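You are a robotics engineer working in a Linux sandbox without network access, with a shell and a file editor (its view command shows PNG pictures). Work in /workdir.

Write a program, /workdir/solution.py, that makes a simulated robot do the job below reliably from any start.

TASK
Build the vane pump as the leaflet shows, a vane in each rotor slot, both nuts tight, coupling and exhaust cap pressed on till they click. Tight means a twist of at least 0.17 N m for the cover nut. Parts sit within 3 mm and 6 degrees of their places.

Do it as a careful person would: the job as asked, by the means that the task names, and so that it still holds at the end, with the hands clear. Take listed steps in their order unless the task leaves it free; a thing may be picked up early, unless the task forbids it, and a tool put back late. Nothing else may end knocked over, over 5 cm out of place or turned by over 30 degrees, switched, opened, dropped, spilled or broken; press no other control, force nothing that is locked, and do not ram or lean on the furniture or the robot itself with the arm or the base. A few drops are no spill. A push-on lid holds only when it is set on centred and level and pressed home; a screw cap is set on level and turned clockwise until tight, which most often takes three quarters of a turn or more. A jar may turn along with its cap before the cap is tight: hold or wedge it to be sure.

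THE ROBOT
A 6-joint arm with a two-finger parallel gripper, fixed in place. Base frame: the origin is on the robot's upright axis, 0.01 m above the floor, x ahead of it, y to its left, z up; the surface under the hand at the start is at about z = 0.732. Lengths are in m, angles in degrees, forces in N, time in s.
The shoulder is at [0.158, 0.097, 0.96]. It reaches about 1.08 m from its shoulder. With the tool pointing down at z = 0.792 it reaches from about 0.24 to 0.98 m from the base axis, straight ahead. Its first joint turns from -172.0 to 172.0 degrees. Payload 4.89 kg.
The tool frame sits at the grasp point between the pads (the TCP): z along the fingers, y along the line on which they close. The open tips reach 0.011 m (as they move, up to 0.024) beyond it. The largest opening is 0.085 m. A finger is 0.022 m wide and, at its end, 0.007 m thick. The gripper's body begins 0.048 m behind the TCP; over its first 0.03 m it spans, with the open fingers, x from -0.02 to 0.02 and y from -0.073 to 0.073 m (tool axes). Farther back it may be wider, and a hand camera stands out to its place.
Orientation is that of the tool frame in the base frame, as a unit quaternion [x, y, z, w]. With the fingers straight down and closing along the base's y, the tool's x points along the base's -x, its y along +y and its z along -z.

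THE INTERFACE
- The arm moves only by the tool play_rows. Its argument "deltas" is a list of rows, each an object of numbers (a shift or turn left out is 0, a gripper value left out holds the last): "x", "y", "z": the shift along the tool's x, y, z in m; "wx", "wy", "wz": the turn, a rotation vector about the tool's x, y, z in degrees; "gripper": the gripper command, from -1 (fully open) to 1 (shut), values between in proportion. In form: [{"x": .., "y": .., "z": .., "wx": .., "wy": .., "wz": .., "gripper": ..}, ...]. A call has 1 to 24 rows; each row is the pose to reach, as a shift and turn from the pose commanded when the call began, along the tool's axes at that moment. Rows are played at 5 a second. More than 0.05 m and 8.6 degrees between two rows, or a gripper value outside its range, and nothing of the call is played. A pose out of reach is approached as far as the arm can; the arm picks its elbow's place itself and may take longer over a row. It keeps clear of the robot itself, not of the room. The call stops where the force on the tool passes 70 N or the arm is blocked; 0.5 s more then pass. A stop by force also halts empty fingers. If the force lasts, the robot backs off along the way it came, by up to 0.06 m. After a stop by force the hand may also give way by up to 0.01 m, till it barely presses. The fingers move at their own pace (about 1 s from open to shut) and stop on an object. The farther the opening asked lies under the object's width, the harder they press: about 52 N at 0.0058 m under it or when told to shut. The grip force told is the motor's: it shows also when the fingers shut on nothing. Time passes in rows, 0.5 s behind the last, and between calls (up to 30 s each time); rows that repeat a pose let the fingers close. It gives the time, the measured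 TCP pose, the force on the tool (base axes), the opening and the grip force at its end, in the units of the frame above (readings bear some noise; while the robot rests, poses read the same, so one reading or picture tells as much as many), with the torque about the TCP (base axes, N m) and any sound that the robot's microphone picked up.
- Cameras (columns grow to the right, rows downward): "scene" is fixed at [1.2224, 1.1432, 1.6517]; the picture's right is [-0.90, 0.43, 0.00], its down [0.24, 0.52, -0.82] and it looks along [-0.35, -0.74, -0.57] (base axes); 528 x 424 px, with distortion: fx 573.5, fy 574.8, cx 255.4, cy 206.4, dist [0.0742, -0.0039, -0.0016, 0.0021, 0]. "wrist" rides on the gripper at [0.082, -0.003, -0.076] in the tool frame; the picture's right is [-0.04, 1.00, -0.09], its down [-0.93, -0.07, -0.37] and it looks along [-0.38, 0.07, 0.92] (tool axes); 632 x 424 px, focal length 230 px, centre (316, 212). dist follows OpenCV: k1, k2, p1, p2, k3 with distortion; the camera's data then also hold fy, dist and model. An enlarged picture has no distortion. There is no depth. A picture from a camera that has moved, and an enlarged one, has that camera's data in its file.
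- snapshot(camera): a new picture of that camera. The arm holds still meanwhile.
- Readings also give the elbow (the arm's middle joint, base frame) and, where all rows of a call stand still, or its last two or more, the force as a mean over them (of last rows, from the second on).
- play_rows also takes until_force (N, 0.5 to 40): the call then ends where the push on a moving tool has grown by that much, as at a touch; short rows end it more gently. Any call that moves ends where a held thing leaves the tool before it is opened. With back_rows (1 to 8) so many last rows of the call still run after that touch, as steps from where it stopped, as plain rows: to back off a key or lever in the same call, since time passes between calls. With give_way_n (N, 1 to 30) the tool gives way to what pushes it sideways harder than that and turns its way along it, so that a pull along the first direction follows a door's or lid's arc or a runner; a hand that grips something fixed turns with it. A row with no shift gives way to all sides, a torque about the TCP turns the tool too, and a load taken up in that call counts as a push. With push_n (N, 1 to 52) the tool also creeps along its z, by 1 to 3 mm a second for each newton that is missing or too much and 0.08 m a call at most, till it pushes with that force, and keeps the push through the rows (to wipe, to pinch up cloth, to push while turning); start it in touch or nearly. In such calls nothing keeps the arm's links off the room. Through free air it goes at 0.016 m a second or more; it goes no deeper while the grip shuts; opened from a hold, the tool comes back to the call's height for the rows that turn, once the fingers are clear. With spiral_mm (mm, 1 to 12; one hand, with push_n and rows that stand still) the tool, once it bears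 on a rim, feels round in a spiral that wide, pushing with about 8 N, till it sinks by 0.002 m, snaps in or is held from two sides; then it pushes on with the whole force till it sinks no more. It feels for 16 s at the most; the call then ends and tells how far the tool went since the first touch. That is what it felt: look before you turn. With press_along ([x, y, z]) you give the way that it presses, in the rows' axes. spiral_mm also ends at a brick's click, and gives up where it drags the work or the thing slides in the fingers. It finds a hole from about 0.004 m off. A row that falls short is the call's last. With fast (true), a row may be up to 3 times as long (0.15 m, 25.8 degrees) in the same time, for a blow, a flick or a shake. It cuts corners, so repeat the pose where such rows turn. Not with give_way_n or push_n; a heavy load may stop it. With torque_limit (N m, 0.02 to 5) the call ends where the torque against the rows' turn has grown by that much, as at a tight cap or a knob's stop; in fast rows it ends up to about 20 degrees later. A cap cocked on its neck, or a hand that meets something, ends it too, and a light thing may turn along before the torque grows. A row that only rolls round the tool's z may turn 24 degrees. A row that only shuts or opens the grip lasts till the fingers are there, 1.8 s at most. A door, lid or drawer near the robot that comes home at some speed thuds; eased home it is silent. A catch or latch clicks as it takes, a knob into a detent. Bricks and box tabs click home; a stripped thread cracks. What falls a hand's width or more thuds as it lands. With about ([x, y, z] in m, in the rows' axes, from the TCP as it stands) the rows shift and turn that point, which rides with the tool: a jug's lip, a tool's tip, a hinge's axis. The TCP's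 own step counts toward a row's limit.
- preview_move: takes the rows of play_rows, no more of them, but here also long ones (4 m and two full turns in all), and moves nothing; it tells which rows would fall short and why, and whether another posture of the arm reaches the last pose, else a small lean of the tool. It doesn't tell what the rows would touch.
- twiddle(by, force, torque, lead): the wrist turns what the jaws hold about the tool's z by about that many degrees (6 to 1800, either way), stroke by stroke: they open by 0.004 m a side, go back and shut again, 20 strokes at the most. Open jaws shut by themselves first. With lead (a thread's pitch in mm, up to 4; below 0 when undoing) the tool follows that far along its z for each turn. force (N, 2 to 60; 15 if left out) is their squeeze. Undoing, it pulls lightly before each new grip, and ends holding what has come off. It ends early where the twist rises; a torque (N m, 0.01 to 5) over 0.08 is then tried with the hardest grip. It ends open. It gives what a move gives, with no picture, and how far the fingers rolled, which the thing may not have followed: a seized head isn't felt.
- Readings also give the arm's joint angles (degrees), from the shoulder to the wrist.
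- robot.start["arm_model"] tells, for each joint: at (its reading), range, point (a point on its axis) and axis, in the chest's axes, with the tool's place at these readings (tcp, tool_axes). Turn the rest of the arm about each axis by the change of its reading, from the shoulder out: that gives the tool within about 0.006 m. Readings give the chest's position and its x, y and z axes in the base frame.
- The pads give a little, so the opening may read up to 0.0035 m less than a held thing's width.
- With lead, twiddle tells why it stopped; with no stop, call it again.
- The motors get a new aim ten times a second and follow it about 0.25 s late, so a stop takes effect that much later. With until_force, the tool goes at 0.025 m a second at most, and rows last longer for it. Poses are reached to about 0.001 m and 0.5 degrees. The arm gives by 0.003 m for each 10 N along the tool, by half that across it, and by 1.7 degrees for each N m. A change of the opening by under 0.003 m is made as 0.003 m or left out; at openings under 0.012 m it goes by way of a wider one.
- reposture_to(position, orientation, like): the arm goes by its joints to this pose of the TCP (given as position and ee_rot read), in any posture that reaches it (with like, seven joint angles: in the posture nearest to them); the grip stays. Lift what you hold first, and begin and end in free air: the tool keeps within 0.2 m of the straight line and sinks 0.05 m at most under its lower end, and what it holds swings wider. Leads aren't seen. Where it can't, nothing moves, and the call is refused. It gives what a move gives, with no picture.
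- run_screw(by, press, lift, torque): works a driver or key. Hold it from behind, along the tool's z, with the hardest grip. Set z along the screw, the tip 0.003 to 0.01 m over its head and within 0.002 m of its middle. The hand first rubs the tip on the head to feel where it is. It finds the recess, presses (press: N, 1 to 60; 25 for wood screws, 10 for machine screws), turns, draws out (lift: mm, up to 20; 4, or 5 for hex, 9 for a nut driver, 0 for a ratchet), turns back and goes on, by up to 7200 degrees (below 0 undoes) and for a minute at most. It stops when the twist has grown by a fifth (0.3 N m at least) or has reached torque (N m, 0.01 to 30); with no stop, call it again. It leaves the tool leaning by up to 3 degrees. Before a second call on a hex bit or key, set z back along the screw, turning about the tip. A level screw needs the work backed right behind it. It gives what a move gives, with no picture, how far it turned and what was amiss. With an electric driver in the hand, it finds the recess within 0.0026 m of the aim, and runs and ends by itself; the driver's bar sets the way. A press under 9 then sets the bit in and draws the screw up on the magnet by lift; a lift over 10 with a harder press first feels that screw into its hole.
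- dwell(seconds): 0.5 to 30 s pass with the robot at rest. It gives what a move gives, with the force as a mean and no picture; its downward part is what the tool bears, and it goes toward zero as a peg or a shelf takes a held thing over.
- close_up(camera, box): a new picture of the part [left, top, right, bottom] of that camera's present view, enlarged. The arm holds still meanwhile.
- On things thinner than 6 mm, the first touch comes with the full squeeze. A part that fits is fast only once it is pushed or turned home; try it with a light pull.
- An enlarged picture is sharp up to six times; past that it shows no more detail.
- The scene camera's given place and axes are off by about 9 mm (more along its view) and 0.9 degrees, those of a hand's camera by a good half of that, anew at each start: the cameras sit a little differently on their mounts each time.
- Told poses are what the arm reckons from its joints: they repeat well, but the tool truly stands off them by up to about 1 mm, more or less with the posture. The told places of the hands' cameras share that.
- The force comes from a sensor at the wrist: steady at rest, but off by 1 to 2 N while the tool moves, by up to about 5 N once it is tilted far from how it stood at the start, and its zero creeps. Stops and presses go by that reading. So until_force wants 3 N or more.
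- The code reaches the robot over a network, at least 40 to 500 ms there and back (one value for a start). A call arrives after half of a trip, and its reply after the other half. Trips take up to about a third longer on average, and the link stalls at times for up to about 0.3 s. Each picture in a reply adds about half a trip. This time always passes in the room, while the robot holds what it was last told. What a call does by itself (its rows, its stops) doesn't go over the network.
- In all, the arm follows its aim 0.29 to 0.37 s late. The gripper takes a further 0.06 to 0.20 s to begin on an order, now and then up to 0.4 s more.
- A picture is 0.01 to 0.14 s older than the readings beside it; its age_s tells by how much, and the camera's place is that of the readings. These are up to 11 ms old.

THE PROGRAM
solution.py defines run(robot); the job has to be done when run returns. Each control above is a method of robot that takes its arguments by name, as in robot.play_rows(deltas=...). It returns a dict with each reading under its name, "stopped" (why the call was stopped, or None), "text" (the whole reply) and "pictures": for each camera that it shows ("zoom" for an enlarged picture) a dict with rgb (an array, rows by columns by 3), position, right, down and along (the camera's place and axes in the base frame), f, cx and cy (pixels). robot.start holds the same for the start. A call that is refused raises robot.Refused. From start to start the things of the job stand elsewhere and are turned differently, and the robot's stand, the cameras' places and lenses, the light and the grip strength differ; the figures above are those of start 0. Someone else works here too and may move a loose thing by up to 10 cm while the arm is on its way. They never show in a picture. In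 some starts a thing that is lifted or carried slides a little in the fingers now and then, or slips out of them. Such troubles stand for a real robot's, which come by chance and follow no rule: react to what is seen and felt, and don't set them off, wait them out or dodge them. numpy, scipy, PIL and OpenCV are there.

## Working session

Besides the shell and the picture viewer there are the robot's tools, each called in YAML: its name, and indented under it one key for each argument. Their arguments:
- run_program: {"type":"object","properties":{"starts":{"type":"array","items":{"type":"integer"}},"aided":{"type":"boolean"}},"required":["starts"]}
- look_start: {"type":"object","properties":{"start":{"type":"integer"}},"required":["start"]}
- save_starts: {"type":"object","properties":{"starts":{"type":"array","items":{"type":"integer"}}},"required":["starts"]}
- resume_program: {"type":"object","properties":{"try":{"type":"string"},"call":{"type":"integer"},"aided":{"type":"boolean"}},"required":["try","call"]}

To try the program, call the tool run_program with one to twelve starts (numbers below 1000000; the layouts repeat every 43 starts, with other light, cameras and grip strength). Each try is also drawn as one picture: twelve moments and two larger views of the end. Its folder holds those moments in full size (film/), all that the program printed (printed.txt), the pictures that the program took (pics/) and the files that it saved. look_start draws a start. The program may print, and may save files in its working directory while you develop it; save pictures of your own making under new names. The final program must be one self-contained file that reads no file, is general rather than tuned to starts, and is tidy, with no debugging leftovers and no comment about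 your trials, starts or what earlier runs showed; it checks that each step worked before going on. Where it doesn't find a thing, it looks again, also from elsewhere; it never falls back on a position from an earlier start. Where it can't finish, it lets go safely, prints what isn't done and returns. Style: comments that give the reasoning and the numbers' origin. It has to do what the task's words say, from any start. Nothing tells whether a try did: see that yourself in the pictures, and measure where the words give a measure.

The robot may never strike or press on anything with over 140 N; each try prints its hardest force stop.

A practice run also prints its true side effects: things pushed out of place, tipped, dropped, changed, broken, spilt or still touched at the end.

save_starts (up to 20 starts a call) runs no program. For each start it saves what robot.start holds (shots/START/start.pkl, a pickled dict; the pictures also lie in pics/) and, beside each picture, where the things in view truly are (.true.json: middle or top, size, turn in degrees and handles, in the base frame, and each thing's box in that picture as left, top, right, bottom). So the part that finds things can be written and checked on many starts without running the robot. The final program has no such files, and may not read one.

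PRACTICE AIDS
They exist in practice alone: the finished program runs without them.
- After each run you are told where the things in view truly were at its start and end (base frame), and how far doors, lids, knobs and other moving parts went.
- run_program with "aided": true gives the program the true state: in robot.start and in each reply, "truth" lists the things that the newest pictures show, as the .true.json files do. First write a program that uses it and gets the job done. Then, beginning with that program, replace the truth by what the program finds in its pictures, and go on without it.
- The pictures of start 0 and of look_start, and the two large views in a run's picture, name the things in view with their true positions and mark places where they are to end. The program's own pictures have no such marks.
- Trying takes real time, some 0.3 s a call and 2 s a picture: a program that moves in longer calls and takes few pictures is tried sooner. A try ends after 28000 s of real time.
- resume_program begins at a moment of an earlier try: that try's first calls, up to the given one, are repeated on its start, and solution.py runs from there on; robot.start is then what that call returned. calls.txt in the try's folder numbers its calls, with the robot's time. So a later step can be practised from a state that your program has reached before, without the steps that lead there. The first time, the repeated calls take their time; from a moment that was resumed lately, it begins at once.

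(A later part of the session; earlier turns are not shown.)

```bash
cd /workdir && wc -l dev/*.py && cat dev/x_e3.py
```

```text
   102 dev/a_base.py
   181 dev/b_shapes.py
   342 dev/c_vision.py
   191 dev/d_arm.py
   349 dev/e_bench.py
    46 dev/explib.py
   537 dev/f_job.py
   118 dev/x_core.py
    34 dev/x_data.py
    69 dev/x_dbg.py
    22 dev/x_e1.py
    29 dev/x_e2.py
    27 dev/x_e3.py
    15 dev/x_run.py
    20 dev/x_t1.py
    58 dev/x_t2.py
    41 dev/x_util.py
  2181 total

def steps(self):
    bench=self.bench;arm=self.arm
    bench.find_pump();bench.survey();base=bench.base;k=bench.scale*MM
    rotor=self.set_on("rotor",[Seat(base,0,SHAFT_Y,DECK,[45,135,225,315],SHAFT_TOP-DECK,0,0)])
    self.set_on("stator", [Seat(base, 0, STUD_Y, DECK, (0, 180), STUD_TOP - DECK, 0, 0)])
    slots=[Seat(rotor,*18.3*toward(a)[:2],0.3,(a,a+180),27.2,0,18) for a in (0,90,180,270) if rotor.pose[:3,:3]@toward(a)@base.pose[:3,1]<0];out=[]
    def look(slot):
        F=rotor.pose@level((0,0,0),slot.yaws[0])
        bench.look_down(apply(F,[0.015,0,0])-0.02*toward(bench.front),0.03,0.2)
        m=self.slid_out(slot)
        t=min([t for t in LOG[-1]['reply']['truth'] if t['name']=='pump vane'],key=lambda t:norm(t['centre']-apply(F,[0.017,0,0.013])))
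        out.append(f"{m or 99:.1f}({apply(inv(F),t['centre'])[0]/k-13.45:.1f})");return m
    for _ in range(4):
        if not slots: break
        try: near,felt=self.bring('vane',slots)
        except Trouble as e: out.append(f'{e}');continue
        if not felt: continue
        slot,thing=felt;slots.remove(slot);bench.fitted.append(thing)
        for _ in range(4):
            m=look(slot)
            if m is None or m<1: break
            self.walk_in(slot,m)
        out.append('|')
    print(' '.join(out))
    return []
Job.steps=steps
```

```bash
cd /workdir && cat dev/f_job.py
```

```text
# --------------------------------------------------------------------- job

ROUND = range(0, 360, 15)
ACROSS_FLANGE = [side + off for side in (90, 270) for off in (0, -12, 12, -24, 24)]     # on its two arcs

# Ways to hold a part, in mm: a frame in the part, the closing directions round that frame's z, the
# width, the contact's half breadth and its span along z, how low the fingertips may come on the
# upright part, and a penalty for a second choice.
Grip = namedtuple("Grip", "frame angles width breadth low high floor penalty")


def by_the_ends(length, radius):
    """The grip for a round part that has rolled into a corner."""
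    return Grip(pose(UP * length / 2, turn(SIDE).T), (90, 270), length, radius / 2, -radius, radius, 0, 1)


GRIPS = {
    "rotor": [Grip(pose(), (0, 90, 180, 270), 38.1, 0, 1, 26, 6, 0), Grip(pose(), ROUND, 38.4, 0, 1, 26, 6, 0.3),
              by_the_ends(27.2, 16)],
    # Out at the arm's limit only a grip on the wall, one finger in the bore, may lean the right way.
    "stator": [Grip(pose(), ACROSS_FLANGE, 55.8, 0, 0, 27, 6, 0)]
              + [Grip(pose([x, 0, 0]), (0, 180), 30, 0, 12, 27, 13, 2) for x in (35.3, -35.3)],
    "cover": [Grip(pose(), ACROSS_FLANGE, 55.8, 0, 0, 7.7, 0, 0),
              Grip(pose([0, 3.3, 0]), ROUND, 24.8, 0, 7.7, 16.5, 8.5, 0.5)],
    "vane": [Grip(pose(), (90, 270), 3.9, 5, 0, 27, 12, 0), Grip(pose(), (0, 180), 11.5, 1.6, 0, 27, 12, 0),
             Grip(pose([0, 0, 13.5], turn((0, 90, 0)).T), (0, 180), 27, 1.6, -5.5, 5.5, 0, 1), by_the_ends(27, 2)],
    "nut": [Grip(pose(), ROUND, 24.2, 0, 8, 19, 6, 0), by_the_ends(19.3, 6)],
    "coupling": [Grip(pose(), ROUND, 25.7, 0, 0, 23, 5, 0), by_the_ends(23.1, 11)],
    "cap": [Grip(pose(), ROUND, 20.7, 0, 0, 20, 4, 0), by_the_ends(20.3, 9)],
    "strainer": [Grip(pose(), ROUND, 22.5, 0, 13, 22, 14.5, 0), by_the_ends(22, 6)],
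}
LEANS = (0, 10, -10, 20, -20, 28, -28, 35, -35, 42, -42, 48, -48, 55, -55, 60, -60)
REVERSIBLE = ("rotor", "stator", "vane")    # the same either way up

# A grasp: the tool's pose, the opening before it, the part's width in it, the part's own
# direction that is to point up when it is let go, and whether it can go straight to its seat.
Grasp = namedtuple("Grasp", "cost pose opening width up direct")

# A part's place in the pump, in mm in the frame of the Thing that it is set on: x, y and the
# height of its foot when home, the turns that fit, and how far above home it meets its guide,
# comes to rest unpressed, and may be let go to slide the rest of the way.
Seat = namedtuple("Seat", "on x y z yaws entry rests slides")

THREAD_LEAD = 1.0       # mm a turn
TWIST = 0.3             # N m aimed at; the pads slip on the knurl at 0.3 to 0.6
LEAST_TWIST = 0.22      # N m: the 0.17 asked for, and the sensor's noise
HARDEST_PUSH = 54       # N: push fits take up to 45, and the arm stops at 70
HOME = 1.5 * MM         # heights are felt to about 0.5 mm
TRIES = 10              # grasps for one part, those that only set it up or bring it nearer included


class Job:
    def __init__(self, robot):
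        self.arm = Arm(robot)
        self.bench = Bench(self.arm)
        self.grasp = None

    def home(self, seat, yaw):
        return seat.on.pose @ level(np.array([seat.x, seat.y, seat.z]) * MM * self.bench.scale, yaw)

    def above(self, T, mm):
        return shifted(T, UP * mm * MM * self.bench.scale)

    # ---- planning

    def holds(self, thing):
        """Every way to put the pads on a part as it lies, cheapest first: (cost, tool pose, width, up).

        up is None if the part may go straight to its seat. Otherwise it is to be put down
        first, with that direction of its own pointing up.
        """
        k, top, ways = self.bench.scale * MM, thing.pose[2, :3], []
        upright, rolls = top[2] > 0.9, abs(top[2]) < 0.9 and thing.kind != "vane"
        for grip in GRIPS[thing.kind]:
            P, tip = thing.pose @ pose(grip.frame[:3, 3] * k, grip.frame[:3, :3]), tip_reach(grip.width * k)
            for angle, lean in itertools.product(grip.angles, LEANS):
                across = P[:3, :3] @ toward(angle)
                if abs(across[2]) > (0.55 if rolls else 0.2):
                    continue
                R = turn(across * lean) @ turn(swing(toward(bearing(across)), across)) @ tool_axes(bearing(across) + 90)
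                posture = Posture(pose(apply(P, UP * grip.low * k) - tip * R[:, 2], R))
                if posture.stretch > LONGEST_STRETCH + 0.02 or abs(posture.roll) > 172:
                    continue
                if upright:     # a far part is brought near and taken anew; a nut has to turn about the tool's z
                    ups = [(3, UP)] if abs(lean) > (0 if thing.kind == "nut" else 20) else [(0, None)]
                elif top[2] < -0.9:     # first on to its side
                    ups = [(3, toward(angle + 90)), (3, toward(angle - 90)), (9, top)]
                else:
                    ups = [(3, UP), (9, top)] + [(3, -UP)] * (thing.kind in REVERSIBLE)
                cost = (grip.penalty + angle_between(R[:, 2], -UP) / 15 + (abs(posture.roll) / 250) ** 2
                        + ramp(posture.stretch, 0.78, 0.82))
                contact = apply(P, [(UP * z + b * toward(angle + 90)) * k for z in np.arange(grip.low + 0.5, grip.high)
                                    for b in (-grip.breadth, 0, grip.breadth)])
                # The lowest corner of the open fingertips, against the TCP.
                corner = tip * R[2, 2] - 11 * MM * abs(R[2, 0]) - (grip.width / 2 + 10) * k * abs(R[2, 1])
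                lowest = thing.foot + max(0.7 * MM, grip.floor * k * upright) - corner
                for z, aside in itertools.product(np.arange(grip.high - 3, grip.low - 2, -2.5), (0, -4, 4, -8, 8)):
                    p = apply(P, UP * z * k) - R @ [aside * MM, 0, tip - 2 * MM]
                    too_low = max(lowest - p[2], 0)
                    p += (UP - across * across[2]) * too_low / (1 - across[2] ** 2)
                    x, _, depth = ((contact - p) @ R).T
                    length = np.sum((np.abs(x) < 10.7 * MM) & (depth < tip)) / 3     # mm of contact on a pad
                    if length >= 2 and not (upright and too_low > 2.5 * k):
                        ways += [(cost + extra + 14 / min(length, 18) + abs(aside) / 30, pose(p, R), grip.width * k, up)
                                 for extra, up in ups]
        return sorted(ways, key=lambda way: way[0])

    def placing(self, hold, width, opening, seats):
        """The seat and turn with the most room for the hand: (room, seat, the part's pose there)."""
        choices = [(seat, self.home(seat, yaw)) for seat in seats for yaw in seat.yaws]
        best = (-1.0, None, None)
        for seat, home in sorted(choices, key=lambda choice: abs(Posture(choice[1] @ inv(hold)).roll)):
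            T = self.above(home @ inv(hold), max(seat.rests, seat.slides, 2))
            if Posture(self.above(T, seat.entry + 25)).possible:
                room = min(self.bench.room(T, width), self.bench.room(T, opening))
                best = max(best, (room, seat, home), key=lambda choice: choice[0])
                if room >= 1:
                    break
        return best

    def plan(self, thing, seats):
        """The best grasp of a part, or None."""
        def room_over_table(up):
            hand = Hand.at(opening)
            heights = apply(inv(hold), hand.points) @ up - (thing.shape.corners @ up).min()
            return min(1.0, ((heights + TABLE_ALLOWANCE) / hand.gaps).min())

        best = None
        for cost, T, width, up in self.holds(thing):
            if best and cost >= best.cost:
                break
            opening, hold = width + (4 if thing.kind == "vane" else 7) * MM, inv(T) @ thing.pose
            there = room_over_table(UP if up is None else up)
            here = self.bench.room(T, opening, thing) if there > 0.8 else 0
            cost += 2 * (1 - here)
            if here < 0.2 or best and cost >= best.cost:
                continue
            if up is None:
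                at_seat = self.placing(hold, width, opening, seats)[0]
                cost, there, up = (cost, at_seat, None) if at_seat >= 0.3 else (cost + 3, there, UP)
            cost += 2 * (1 - there)
            if best is None or cost < best.cost:
                best = Grasp(cost, T, opening, width, UP if up is None else up, up is None)
        return best

    # ---- handling

    @staticmethod
    def standoff(T):
        """Back along the fingers till they are 45 mm higher, above all that lies on the table."""
        return shifted(T, T[:3, 2] * 0.045 / T[2, 2])

    def pick(self, kind, seats):
        arm, bench = self.arm, self.bench
        plans = [(self.plan(thing, seats), thing) for thing in bench.of_kind(kind)]
        grasp, thing = min(plans, key=lambda plan: plan[0].cost if plan[0] else np.inf)
        if grasp:
            bench.measure(thing, self.standoff(grasp.pose), grasp.opening)
            first, grasp = grasp, self.plan(thing, seats)
        if not grasp:
            bench.loose.remove(thing)
            raise Lost(f"the fingers have no room round the {kind}", thing.middle)
        T, self.grasp = grasp.pose, grasp
        if norm(turn_vector(T[:3, :3].T @ first.pose[:3, :3])) > 8 or grasp.opening != first.opening:
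            bench.travel(self.standoff(T), grasp.opening)
        tips = apply(T, Hand.at(grasp.opening).points)[:, 2].min()
        rise = max(solid.top for solid in thing.solids) - tips + 3 * MM
        start = shifted(T, T[:3, 2] * rise / T[2, 2])
        arm.move(shifted(start, UP * 6 * MM))
        arm.settle(start)
        if arm.feel(T, 5) and norm((arm.pose - T)[:3, 3]) > 1.5 * MM:
            arm.move(self.standoff(T), step=0.015)
            bench.loose.remove(thing)
            raise Lost(f"the fingers met something on the way down to the {kind}", thing.middle)
        arm.grip(0)
        if abs(arm.opening - grasp.width) > 2.5 * MM + grasp.width / 20:
            self.release()
            bench.loose.remove(thing)
            raise Lost(f"the fingers did not close on the {kind}", thing.middle)
        bench.loose.remove(thing)
        hold = inv(arm.pose) @ thing.pose
        hold[1, 3] = (inv(T) @ thing.pose)[1, 3]    # closing has centred it between the pads
        arm.held = Thing(kind, thing.shape, hold)
        arm.move(within_reach(shifted(arm.aim, UP * 0.045)), step=0.015)

    def release(self):
        """Opens just enough, and draws the hand back."""
        self.arm.held = None
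        self.arm.grip(self.grasp.opening)
        self.arm.move(self.standoff(self.arm.aim), step=0.015)

    def measure_hold(self):
        """Measures how the part sits in the fingers, where it may have slid."""
        arm, held = self.arm, self.arm.held
        if held.kind == "vane":     # edge-on between the pads it shows too little; touch has to tell
            return
        T, axes = arm.pose @ held.pose, arm.pose[:3, :3]
        view = arm.close_up(around(apply(arm.pose, held.middle), max(held.shape.radius, 0.014) + 8 * MM))
        pads = apply(arm.pose, [0, 0, tip_reach(arm.opening) - 5 * MM])

        def judged(start, spread, reach):
            seen, share = fit([view], held.shape, start, spread, reach, axes=axes)
            # The larger a slide, the more clearly it has to show.
            doubt = (norm(apply(seen, held.shape.middle) - apply(T, held.shape.middle)) / (60 * MM)
                     + angle_between(seen[:3, 2], T[:3, 2]) / 100)
            return share * (0.5 + colour_match(view, held.shape, seen) / 2) - doubt, seen

        fits = [judged(T, (0.5, 0.3, 0.3, 0.3, 0.4, 2), 1.5 * MM)]
        for shift, pitch in itertools.product((0, -3, 3, 6), (0, -8, 8)):
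            start = shifted(turned(T, axes[:, 1] * pitch, pads), axes @ [0.7, 0, 0.7] * shift * MM)
            merit, seen = judged(start, (3, 0.3, 3, 1, 6, 6), 3 * MM)
            fits.append((merit - 0.06, seen))
        held.put(inv(arm.pose) @ max(fits, key=lambda found: found[0])[1])

    def put_down(self):
        """Sets the held part on a free piece of table within easy reach. Returns the place."""
        arm, bench, held = self.arm, self.bench, self.arm.held
        free = np.min([solid.gap(bench.spots) for solid in bench.solids()], 0) - held.shape.radius
        cost = (4 * ramp(free, 0.09, 0) + ramp(norm((bench.spots - SHOULDER)[:, :2], axis=1), 0.72, EASY_REACH[1])
                + 3 * norm(bench.spots - arm.pose[:3, 3], axis=1))
        order = np.argsort(cost)

        def tool_pose(spot, yaw):
            axes = axes_now @ held.pose[:3, :3]
            R = turn(UP * yaw) @ turn(swing(axes @ self.grasp.up, UP)) @ axes
            return held.shape.resting(R, spot, bench.table) @ inv(held.pose)

        axes_now, refused = arm.pose[:3, :3], []
        for spot in bench.spots[order[free[order] > 5 * MM][:60]]:
            if any(norm(spot - other) < 0.05 for other in refused):
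                continue
            for yaw in sorted(range(-165, 181, 15), key=abs):
                T = shifted(tool_pose(spot, yaw), UP * 3 * MM)
                if (Posture(T).stretch < 0.3 or not Posture(shifted(T, UP * 0.1)).possible
                        or bench.room(T, self.grasp.opening) < 1):
                    continue
                bench.travel(shifted(T, UP * 0.04))
                self.measure_hold()
                T = tool_pose(spot, yaw)
                arm.move(shifted(T, UP * 0.035))
                arm.feel(shifted(T, -UP * 4 * MM), 4)
                if arm.pose[2, 3] - T[2, 3] < 3 * MM:
                    self.release()
                    return spot
                refused.append(spot)
                arm.move(shifted(T, UP * 0.045))
                break
        raise Trouble(f"there is no free place to put the {held.kind} down")

    def insert(self, seats):
        """Sets the held part on a seat and lets go. Returns the seat and the part as it should lie there."""
        arm, bench, held, grasp = self.arm, self.bench, self.arm.held, self.grasp
        for _ in range(3):
            room, seat, home = self.placing(held.pose, grasp.width, grasp.opening, seats)
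            if room < 0.15:
                break
            bench.travel(self.above(home @ inv(held.pose), seat.entry + 22))
            self.measure_hold()
            T = home @ inv(held.pose)
            lowest = next((mm for mm in np.arange(-2, seat.entry - 2, 0.5)
                           if min(bench.room(self.above(T, max(mm, 1)), w) for w in (grasp.width, grasp.opening)) > 0.2), None)
            if lowest is None:
                continue
            arm.move(self.above(T, seat.entry + 12))
            # Seat and part are measured from one posture, so that the arm's own error drops out.
            view = arm.close_up(apply(seat.on.pose, seat.on.shape.corners * 1.1))
            seen, share = fit([view], seat.on.shape, seat.on.pose, (0.5, 0.5, 0, 0, 0, 0.2), MM,
                              bench.blockers(seat.on.middle, seat.on) + held.shape.at(arm.pose @ held.pose))
            if share > 0.35:
                T = seen @ inv(seat.on.pose) @ T
            arm.settle(self.above(T, seat.entry + 5))
            if (self.catch_thread(T) if held.kind == "nut" else
                    self.lower(T, lowest, max(lowest, seat.rests) + 1.5)):
                self.release()
                return seat, Thing(held.kind, held.shape, home)
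            arm.move(self.above(T, seat.entry + 22), step=0.01)
        raise Trouble(f"the {held.kind} did not go on")

    def lower(self, T, lowest, enough):
        """Lowers the held part toward its home pose T. Returns whether it got down far enough."""
        arm = self.arm

        def is_down():
            return arm.pose[2, 3] < self.above(T, enough)[2, 3]

        arm.feel(self.above(T, lowest), 6)
        if not is_down():
            arm.play([arm.aim] * 4, push_n=10, spiral_mm=2.5, press_along=(-UP @ T[:3, :3]).tolist())
            if not is_down():
                arm.feel(shifted(arm.pose, UP * (self.above(T, lowest) - arm.pose)[2, 3]), 6)
        return is_down()

    def catch_thread(self, T):
        """Feels the held nut on to its stud and gives it a quarter turn. Returns whether it then bears a light pull.

        It may slip on by as little as 1 mm, so its height alone would not tell.
        """
        arm = self.arm
        if not arm.feel(T, 4):
            return False
        arm.play([arm.aim] * 4, push_n=8, spiral_mm=2.5)
        axis = apply(arm.pose, arm.held.middle)
        arm.play([turned(arm.aim, -UP * angle, axis) for angle in np.arange(7.5, 91, 7.5)], push_n=4)
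        height = arm.pose[2, 3]
        arm.feel(shifted(arm.aim, UP * 6 * MM), 11)
        return arm.pose[2, 3] - height < 2 * MM

    def seen_on(self, kind, T):
        """The part as a Thing, if a picture shows it within 3 mm of a pose; else None."""
        arm, shape = self.arm, self.bench.shapes[kind]
        view = arm.close_up(around(apply(T, shape.middle), max(shape.radius, 0.014) + 8 * MM))
        quality, seen = locate(view, shape, [T], 4 * MM, self.bench.blockers(apply(T, shape.middle)))
        if quality > 0.25 and norm((seen - T)[:3, 3]) < 3 * MM:
            return Thing(kind, shape, pose(T[:3, 3], seen[:3, :3]))     # its guide centres it, but leaves it play to turn
        return None

    def find_seated(self, kind, seats):
        """Looks at the pump from two sides for a part on one of the seats. Returns (seat, Thing) or None."""
        bench = self.bench
        for spin in (0, 90):
            bench.look_down(self.home(seats[0], 0)[:3, 3] - 0.03 * toward(bench.front + spin), 0.03, 0.2, bench.front + spin)
            for seat in seats:
                thing = self.seen_on(kind, self.above(self.home(seat, seat.yaws[0]), seat.rests))
                if thing:
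                    return seat, thing
        return None

    def bring(self, kind, seats):
        """One grasp of a part. Returns where it was let go, and (seat, Thing) if it was felt to go on."""
        try:
            self.pick(kind, seats)
            if self.grasp.direct:
                seat, thing = self.insert(seats)
                return thing.middle, (seat, thing)
        except Trouble as trouble:
            if not self.arm.held:
                raise
            print(f"{trouble}; taking it anew")
        return self.put_down(), None

    def set_on(self, kind, seats, fasten=None):
        """Brings a part of a kind to one of the seats and fastens it. Strikes the seat off and returns the part."""
        bench, near = self.bench, None
        for _ in range(TRIES):
            if near is not None or not bench.of_kind(kind):
                bench.search(kind, near)
            if not bench.of_kind(kind):
                raise Trouble(f"no {kind} was found")
            try:
                near, felt = self.bring(kind, seats)
            except Lost as lost:
                print(f"{lost}; looking again")
                near, felt = lost.place, None
            if min(norm((self.home(seat, 0)[:3, 3] - near)[:2]) for seat in seats) > 0.02:
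                continue
            captive = felt and felt[0].entry - felt[0].slides > 20      # so far down its guide, it can't have come off
            seated = self.find_seated(kind, seats) or captive and felt
            if seated:
                seat, thing = seated
                bench.fitted.append(thing)
                if fasten is None or fasten(seat, thing):
                    seats.remove(seat)
                    return thing
                print(f"the {kind} came off again; looking for it")
                bench.fitted.remove(thing)
        raise Trouble(f"the {kind} could not be fitted")

    def slid_out(self, slot):
        """How far a vane stands out of a slot, in mm, by its top in a picture. None if the slot shows empty."""
        rotor, k = slot.on, self.bench.scale * MM
        view = self.arm.close_up(apply(rotor.pose, ring(30, 27) * k))
        seen, _ = fit([view], rotor.shape, rotor.pose, (1, 1, 0, 0, 0, 4), 1.5 * MM, self.bench.blockers(rotor.middle, rotor))
        rotor.put(pose(rotor.pose[:3, 3], seen[:3, :3]))
        radii = np.arange(6, 27, 0.1)
        line = apply(seen, (np.outer(radii, toward(slot.yaws[0])) + 27 * UP) * k)
        brown = radii[view.palette(view.colour_at(line))["brown"] > 0.5]
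        return brown.mean() - VANE_RADIUS if len(brown) > 70 else None      # 7 of its 11.5 mm

    def walk_in(self, slot, out):
        """Sets one corner of a fingertip on a vane that has slid out, and walks it back in.

        Drawn straight it would only tip. Swung to and fro within the rotor's play, its foot slides and follows.
        """
        arm, bench, k, hub = self.arm, self.bench, self.bench.scale * MM, slot.on.pose[:3, 3]
        heading, opening, ways = yaw_of(slot.on.pose) + slot.yaws[0], 0.06, []
        centred = heading - wrap(heading - yaw_of(bench.base.pose) - SQUARE_YAW, 90)
        spot = (VANE_RADIUS + out + 3.5) * k * toward(heading)
        for spin, side in itertools.product((90, -90), (15, -15)):
            R = tool_axes(heading + spin, 12 * toward(heading + 90) + side * toward(heading))
            corners = rectangle(11 * MM, opening / 2 + 6.5 * MM, tip_reach(opening)) @ R.T
            ways.append(pose(hub + spot + 27 * k * UP - corners[corners[:, 2].argmin()], R))
        T = max(ways, key=lambda T: bench.room(self.above(T, 4), opening) - abs(Posture(T).roll) / 1000)
        ev('room', float(heading - centred))
        bench.travel(self.above(T, 45), opening)
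        arm.settle(self.above(T, 5))
        arm.feel(self.above(T, -2), 3)
        for inward in np.arange(1.5, out + 1.5, 0.75):
            reach, level_with = norm(spot) - inward * k, shifted(T, UP * (arm.aim - T)[2, 3])
            arm.play([shifted(level_with, reach * toward(centred + angle) - spot) for angle in 3 * [6, 6, 6, 0, -6, -6, -6, 0]],
                     push_n=4, press_along=(-UP @ T[:3, :3]).tolist())
        arm.move(shifted(arm.aim, UP * 0.045), step=0.01)

    def straight_over(self, thing, height, openings, roll):
        """The tool on a fitted part's axis with its tips at a height, turned to where it has most room."""
        poses = [pose(np.r_[thing.pose[:2, 3], height + tip_reach(openings[0])], tool_axes(heading)) for heading in ROUND]
        return max(poses, key=lambda T: self.bench.room(T, openings[1], thing, margin=6 * MM) - abs(Posture(T).roll - roll) / 400)

    def touch_top(self, seat, thing):
        """Sets the shut fingertips on a seated part. Returns the pose that they have when it is home."""
        T = self.straight_over(thing, self.home(seat, 0)[2, 3] + thing.shape.height, (0, 0), 0)
        self.bench.travel(self.above(T, seat.rests + 20), 0)
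        self.arm.feel(self.above(T, -3), 4)
        return T

    def run_down(self, nut):
        """Turns a nut till the twist rises. Returns the twist that it then holds in the hardest grip."""
        arm, k = self.arm, self.bench.scale * MM
        width = GRIPS["nut"][0].width * k
        # Tips 8 mm up the nut stay clear of the cover's boss when it is down.
        T = self.straight_over(nut, nut.pose[2, 3] + 8 * k, (width, width + 8 * MM), -50)
        self.bench.travel(shifted(T, UP * 0.03), width + 8 * MM)
        arm.settle(shifted(T, UP * 0.015))
        arm.feel(T, 5)
        for _ in range(4):      # it takes 5 to 7 turns
            if arm.note(arm.robot.twiddle(by=1080, force=15, torque=TWIST, lead=THREAD_LEAD))["stopped"]:
                break
        arm.grip(0)
        slack, twist = arm.twist, 0.0
        for _ in range(15):
            arm.play([turned(arm.aim, -UP * 2.5, arm.aim[:3, 3])] * 2)
            twist = max(twist, arm.twist - slack)
            if twist > TWIST:
                break
        arm.grip(width + 8 * MM)
        arm.move(self.standoff(arm.aim), step=0.015)
        return twist

    def tighten(self, seat, nut):
        """Runs a nut down its stud, and checks its twist and its height. Returns False if it isn't there."""
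        for _ in range(3):
            twist = self.run_down(nut)
            T = self.touch_top(seat, nut)
            proud = self.arm.pose[2, 3] - T[2, 3]
            self.arm.move(self.above(T, 50), step=0.015)
            nut.put(shifted(self.home(seat, 0), UP * max(proud, 0)))
            if proud < -HOME:
                return False
            if twist > LEAST_TWIST and proud < HOME:
                print(f"A nut is tight, at {twist:.2f} N m.")
                return True
        raise Trouble(f"a nut holds {twist:.2f} N m and stands {proud / MM:.1f} mm over the cover")

    def press(self, seat, thing):
        """Presses a push fit home with the shut fingertips, since in the grip it would slide before it clicks.

        Returns False if it isn't there.
        """
        arm, slack = self.arm, self.arm.push
        T = self.touch_top(seat, thing)
        # The arm gives, so the push grows by only about 4 N a step.
        for _ in range(30):
            proud = arm.pose[2, 3] - T[2, 3]
            clicked = any("snap" in sound or "click" in sound for sound in arm.sounds)
            if arm.push - slack > (20 if clicked and proud < HOME / 2 else HARDEST_PUSH) or proud < -HOME:
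                break
            with contextlib.suppress(Trouble):      # the jolt of the click may trip the arm's own stop
                arm.play([shifted(arm.aim, -UP * 2 * MM)])
        arm.move(self.above(T, 70), step=0.015)
        thing.put(self.home(seat, 0))
        if proud < -HOME and not clicked:
            return False
        if proud > HOME:
            raise Trouble(f"the {thing.kind} stands {proud / MM:.1f} mm short of home")
        print(f"The {thing.kind} " + ("clicked home." if clicked else "is home, though no click was heard."))
        return True

    # ---- the leaflet's steps

    def steps(self):
        """Does the job, and yields the name of each step when it is done."""
        bench = self.bench
        bench.find_pump()
        bench.survey()
        base, cover = bench.base, DECK + 27.5
        squares = [SQUARE_YAW + quarter for quarter in (0, 90, 180, 270)]
        rotor = self.set_on("rotor", [Seat(base, 0, SHAFT_Y, DECK, squares, SHAFT_TOP - DECK, 0, 0)])
        yield "rotor"
        self.set_on("stator", [Seat(base, 0, STUD_Y, DECK, (0, 180), STUD_TOP - DECK, 0, 0)])
        yield "stator"
        slots = [Seat(rotor, *13.8 * toward(angle)[:2], 0.3, (angle, angle + 180), 27.2, 0, 18) for angle in (0, 90, 180, 270)]
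        while slots:
            self.set_on("vane", slots)
            yield "vane"
        self.set_on("cover", [Seat(base, 0, STUD_Y, cover, (0,), SHAFT_TOP - cover, 0, 0)])
        yield "cover"
        studs = [Seat(base, x, STUD_Y, cover + 8.3, ROUND, STUD_TOP - cover - 8.3, 5.5, 0) for x in (STUD_X, -STUD_X)]
        while studs:
            self.set_on("nut", studs, self.tighten)
            yield "nut"
        for kind, seat in (("coupling", Seat(base, 0, SHAFT_Y, 85.6, ROUND, SHAFT_TOP - 85.6, 7.5, 0)),
                           ("cap", Seat(base, PORT_X, PORT_Y, 52, ROUND, NIPPLE_TOP - 52, 1.7, 0))):
            self.arm.sounds.clear()
            self.set_on(kind, [seat], self.press)
            yield kind
        self.set_on("strainer", [Seat(base, -PORT_X, PORT_Y, INLET_TOP - 13, ROUND, 13, 0, 0)])
        yield "strainer"

    def stand_clear(self):
        """Puts down what is still held, and lifts the open hand well above the work."""
        arm, bench = self.arm, self.bench
        if bench.base is None:
            return
        try:
            if arm.held:
                self.put_down()
        except Trouble as trouble:
            print(trouble)
            if arm.held:
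                arm.feel(shifted(arm.pose, UP * (bench.table - arm.pose[2, 3])), 4)
                self.release()
        arm.move(within_reach(shifted(arm.aim, UP * max(0.0, bench.table + 0.25 - arm.aim[2, 3]))))
        bench.travel(within_reach(pose(apply(bench.base.pose, [0, -0.12, 0.36]), tool_axes(bench.front))), FULL_OPENING)


def run(robot):
    job = Job(robot)
    to_do = ["rotor", "stator"] + 4 * ["vane"] + ["cover", "nut", "nut", "coupling", "cap", "strainer"]
    try:
        for done in job.steps():
            to_do.remove(done)
    except (Trouble, robot.Refused) as trouble:
        print(f"Stopped: {trouble}.")
    try:
        job.stand_clear()
    except (Trouble, robot.Refused) as trouble:
        print(f"The hand may not be clear: {trouble}.")
    print("Not fitted: " + ", ".join(to_do) + "." if to_do else "The pump is built.")
```

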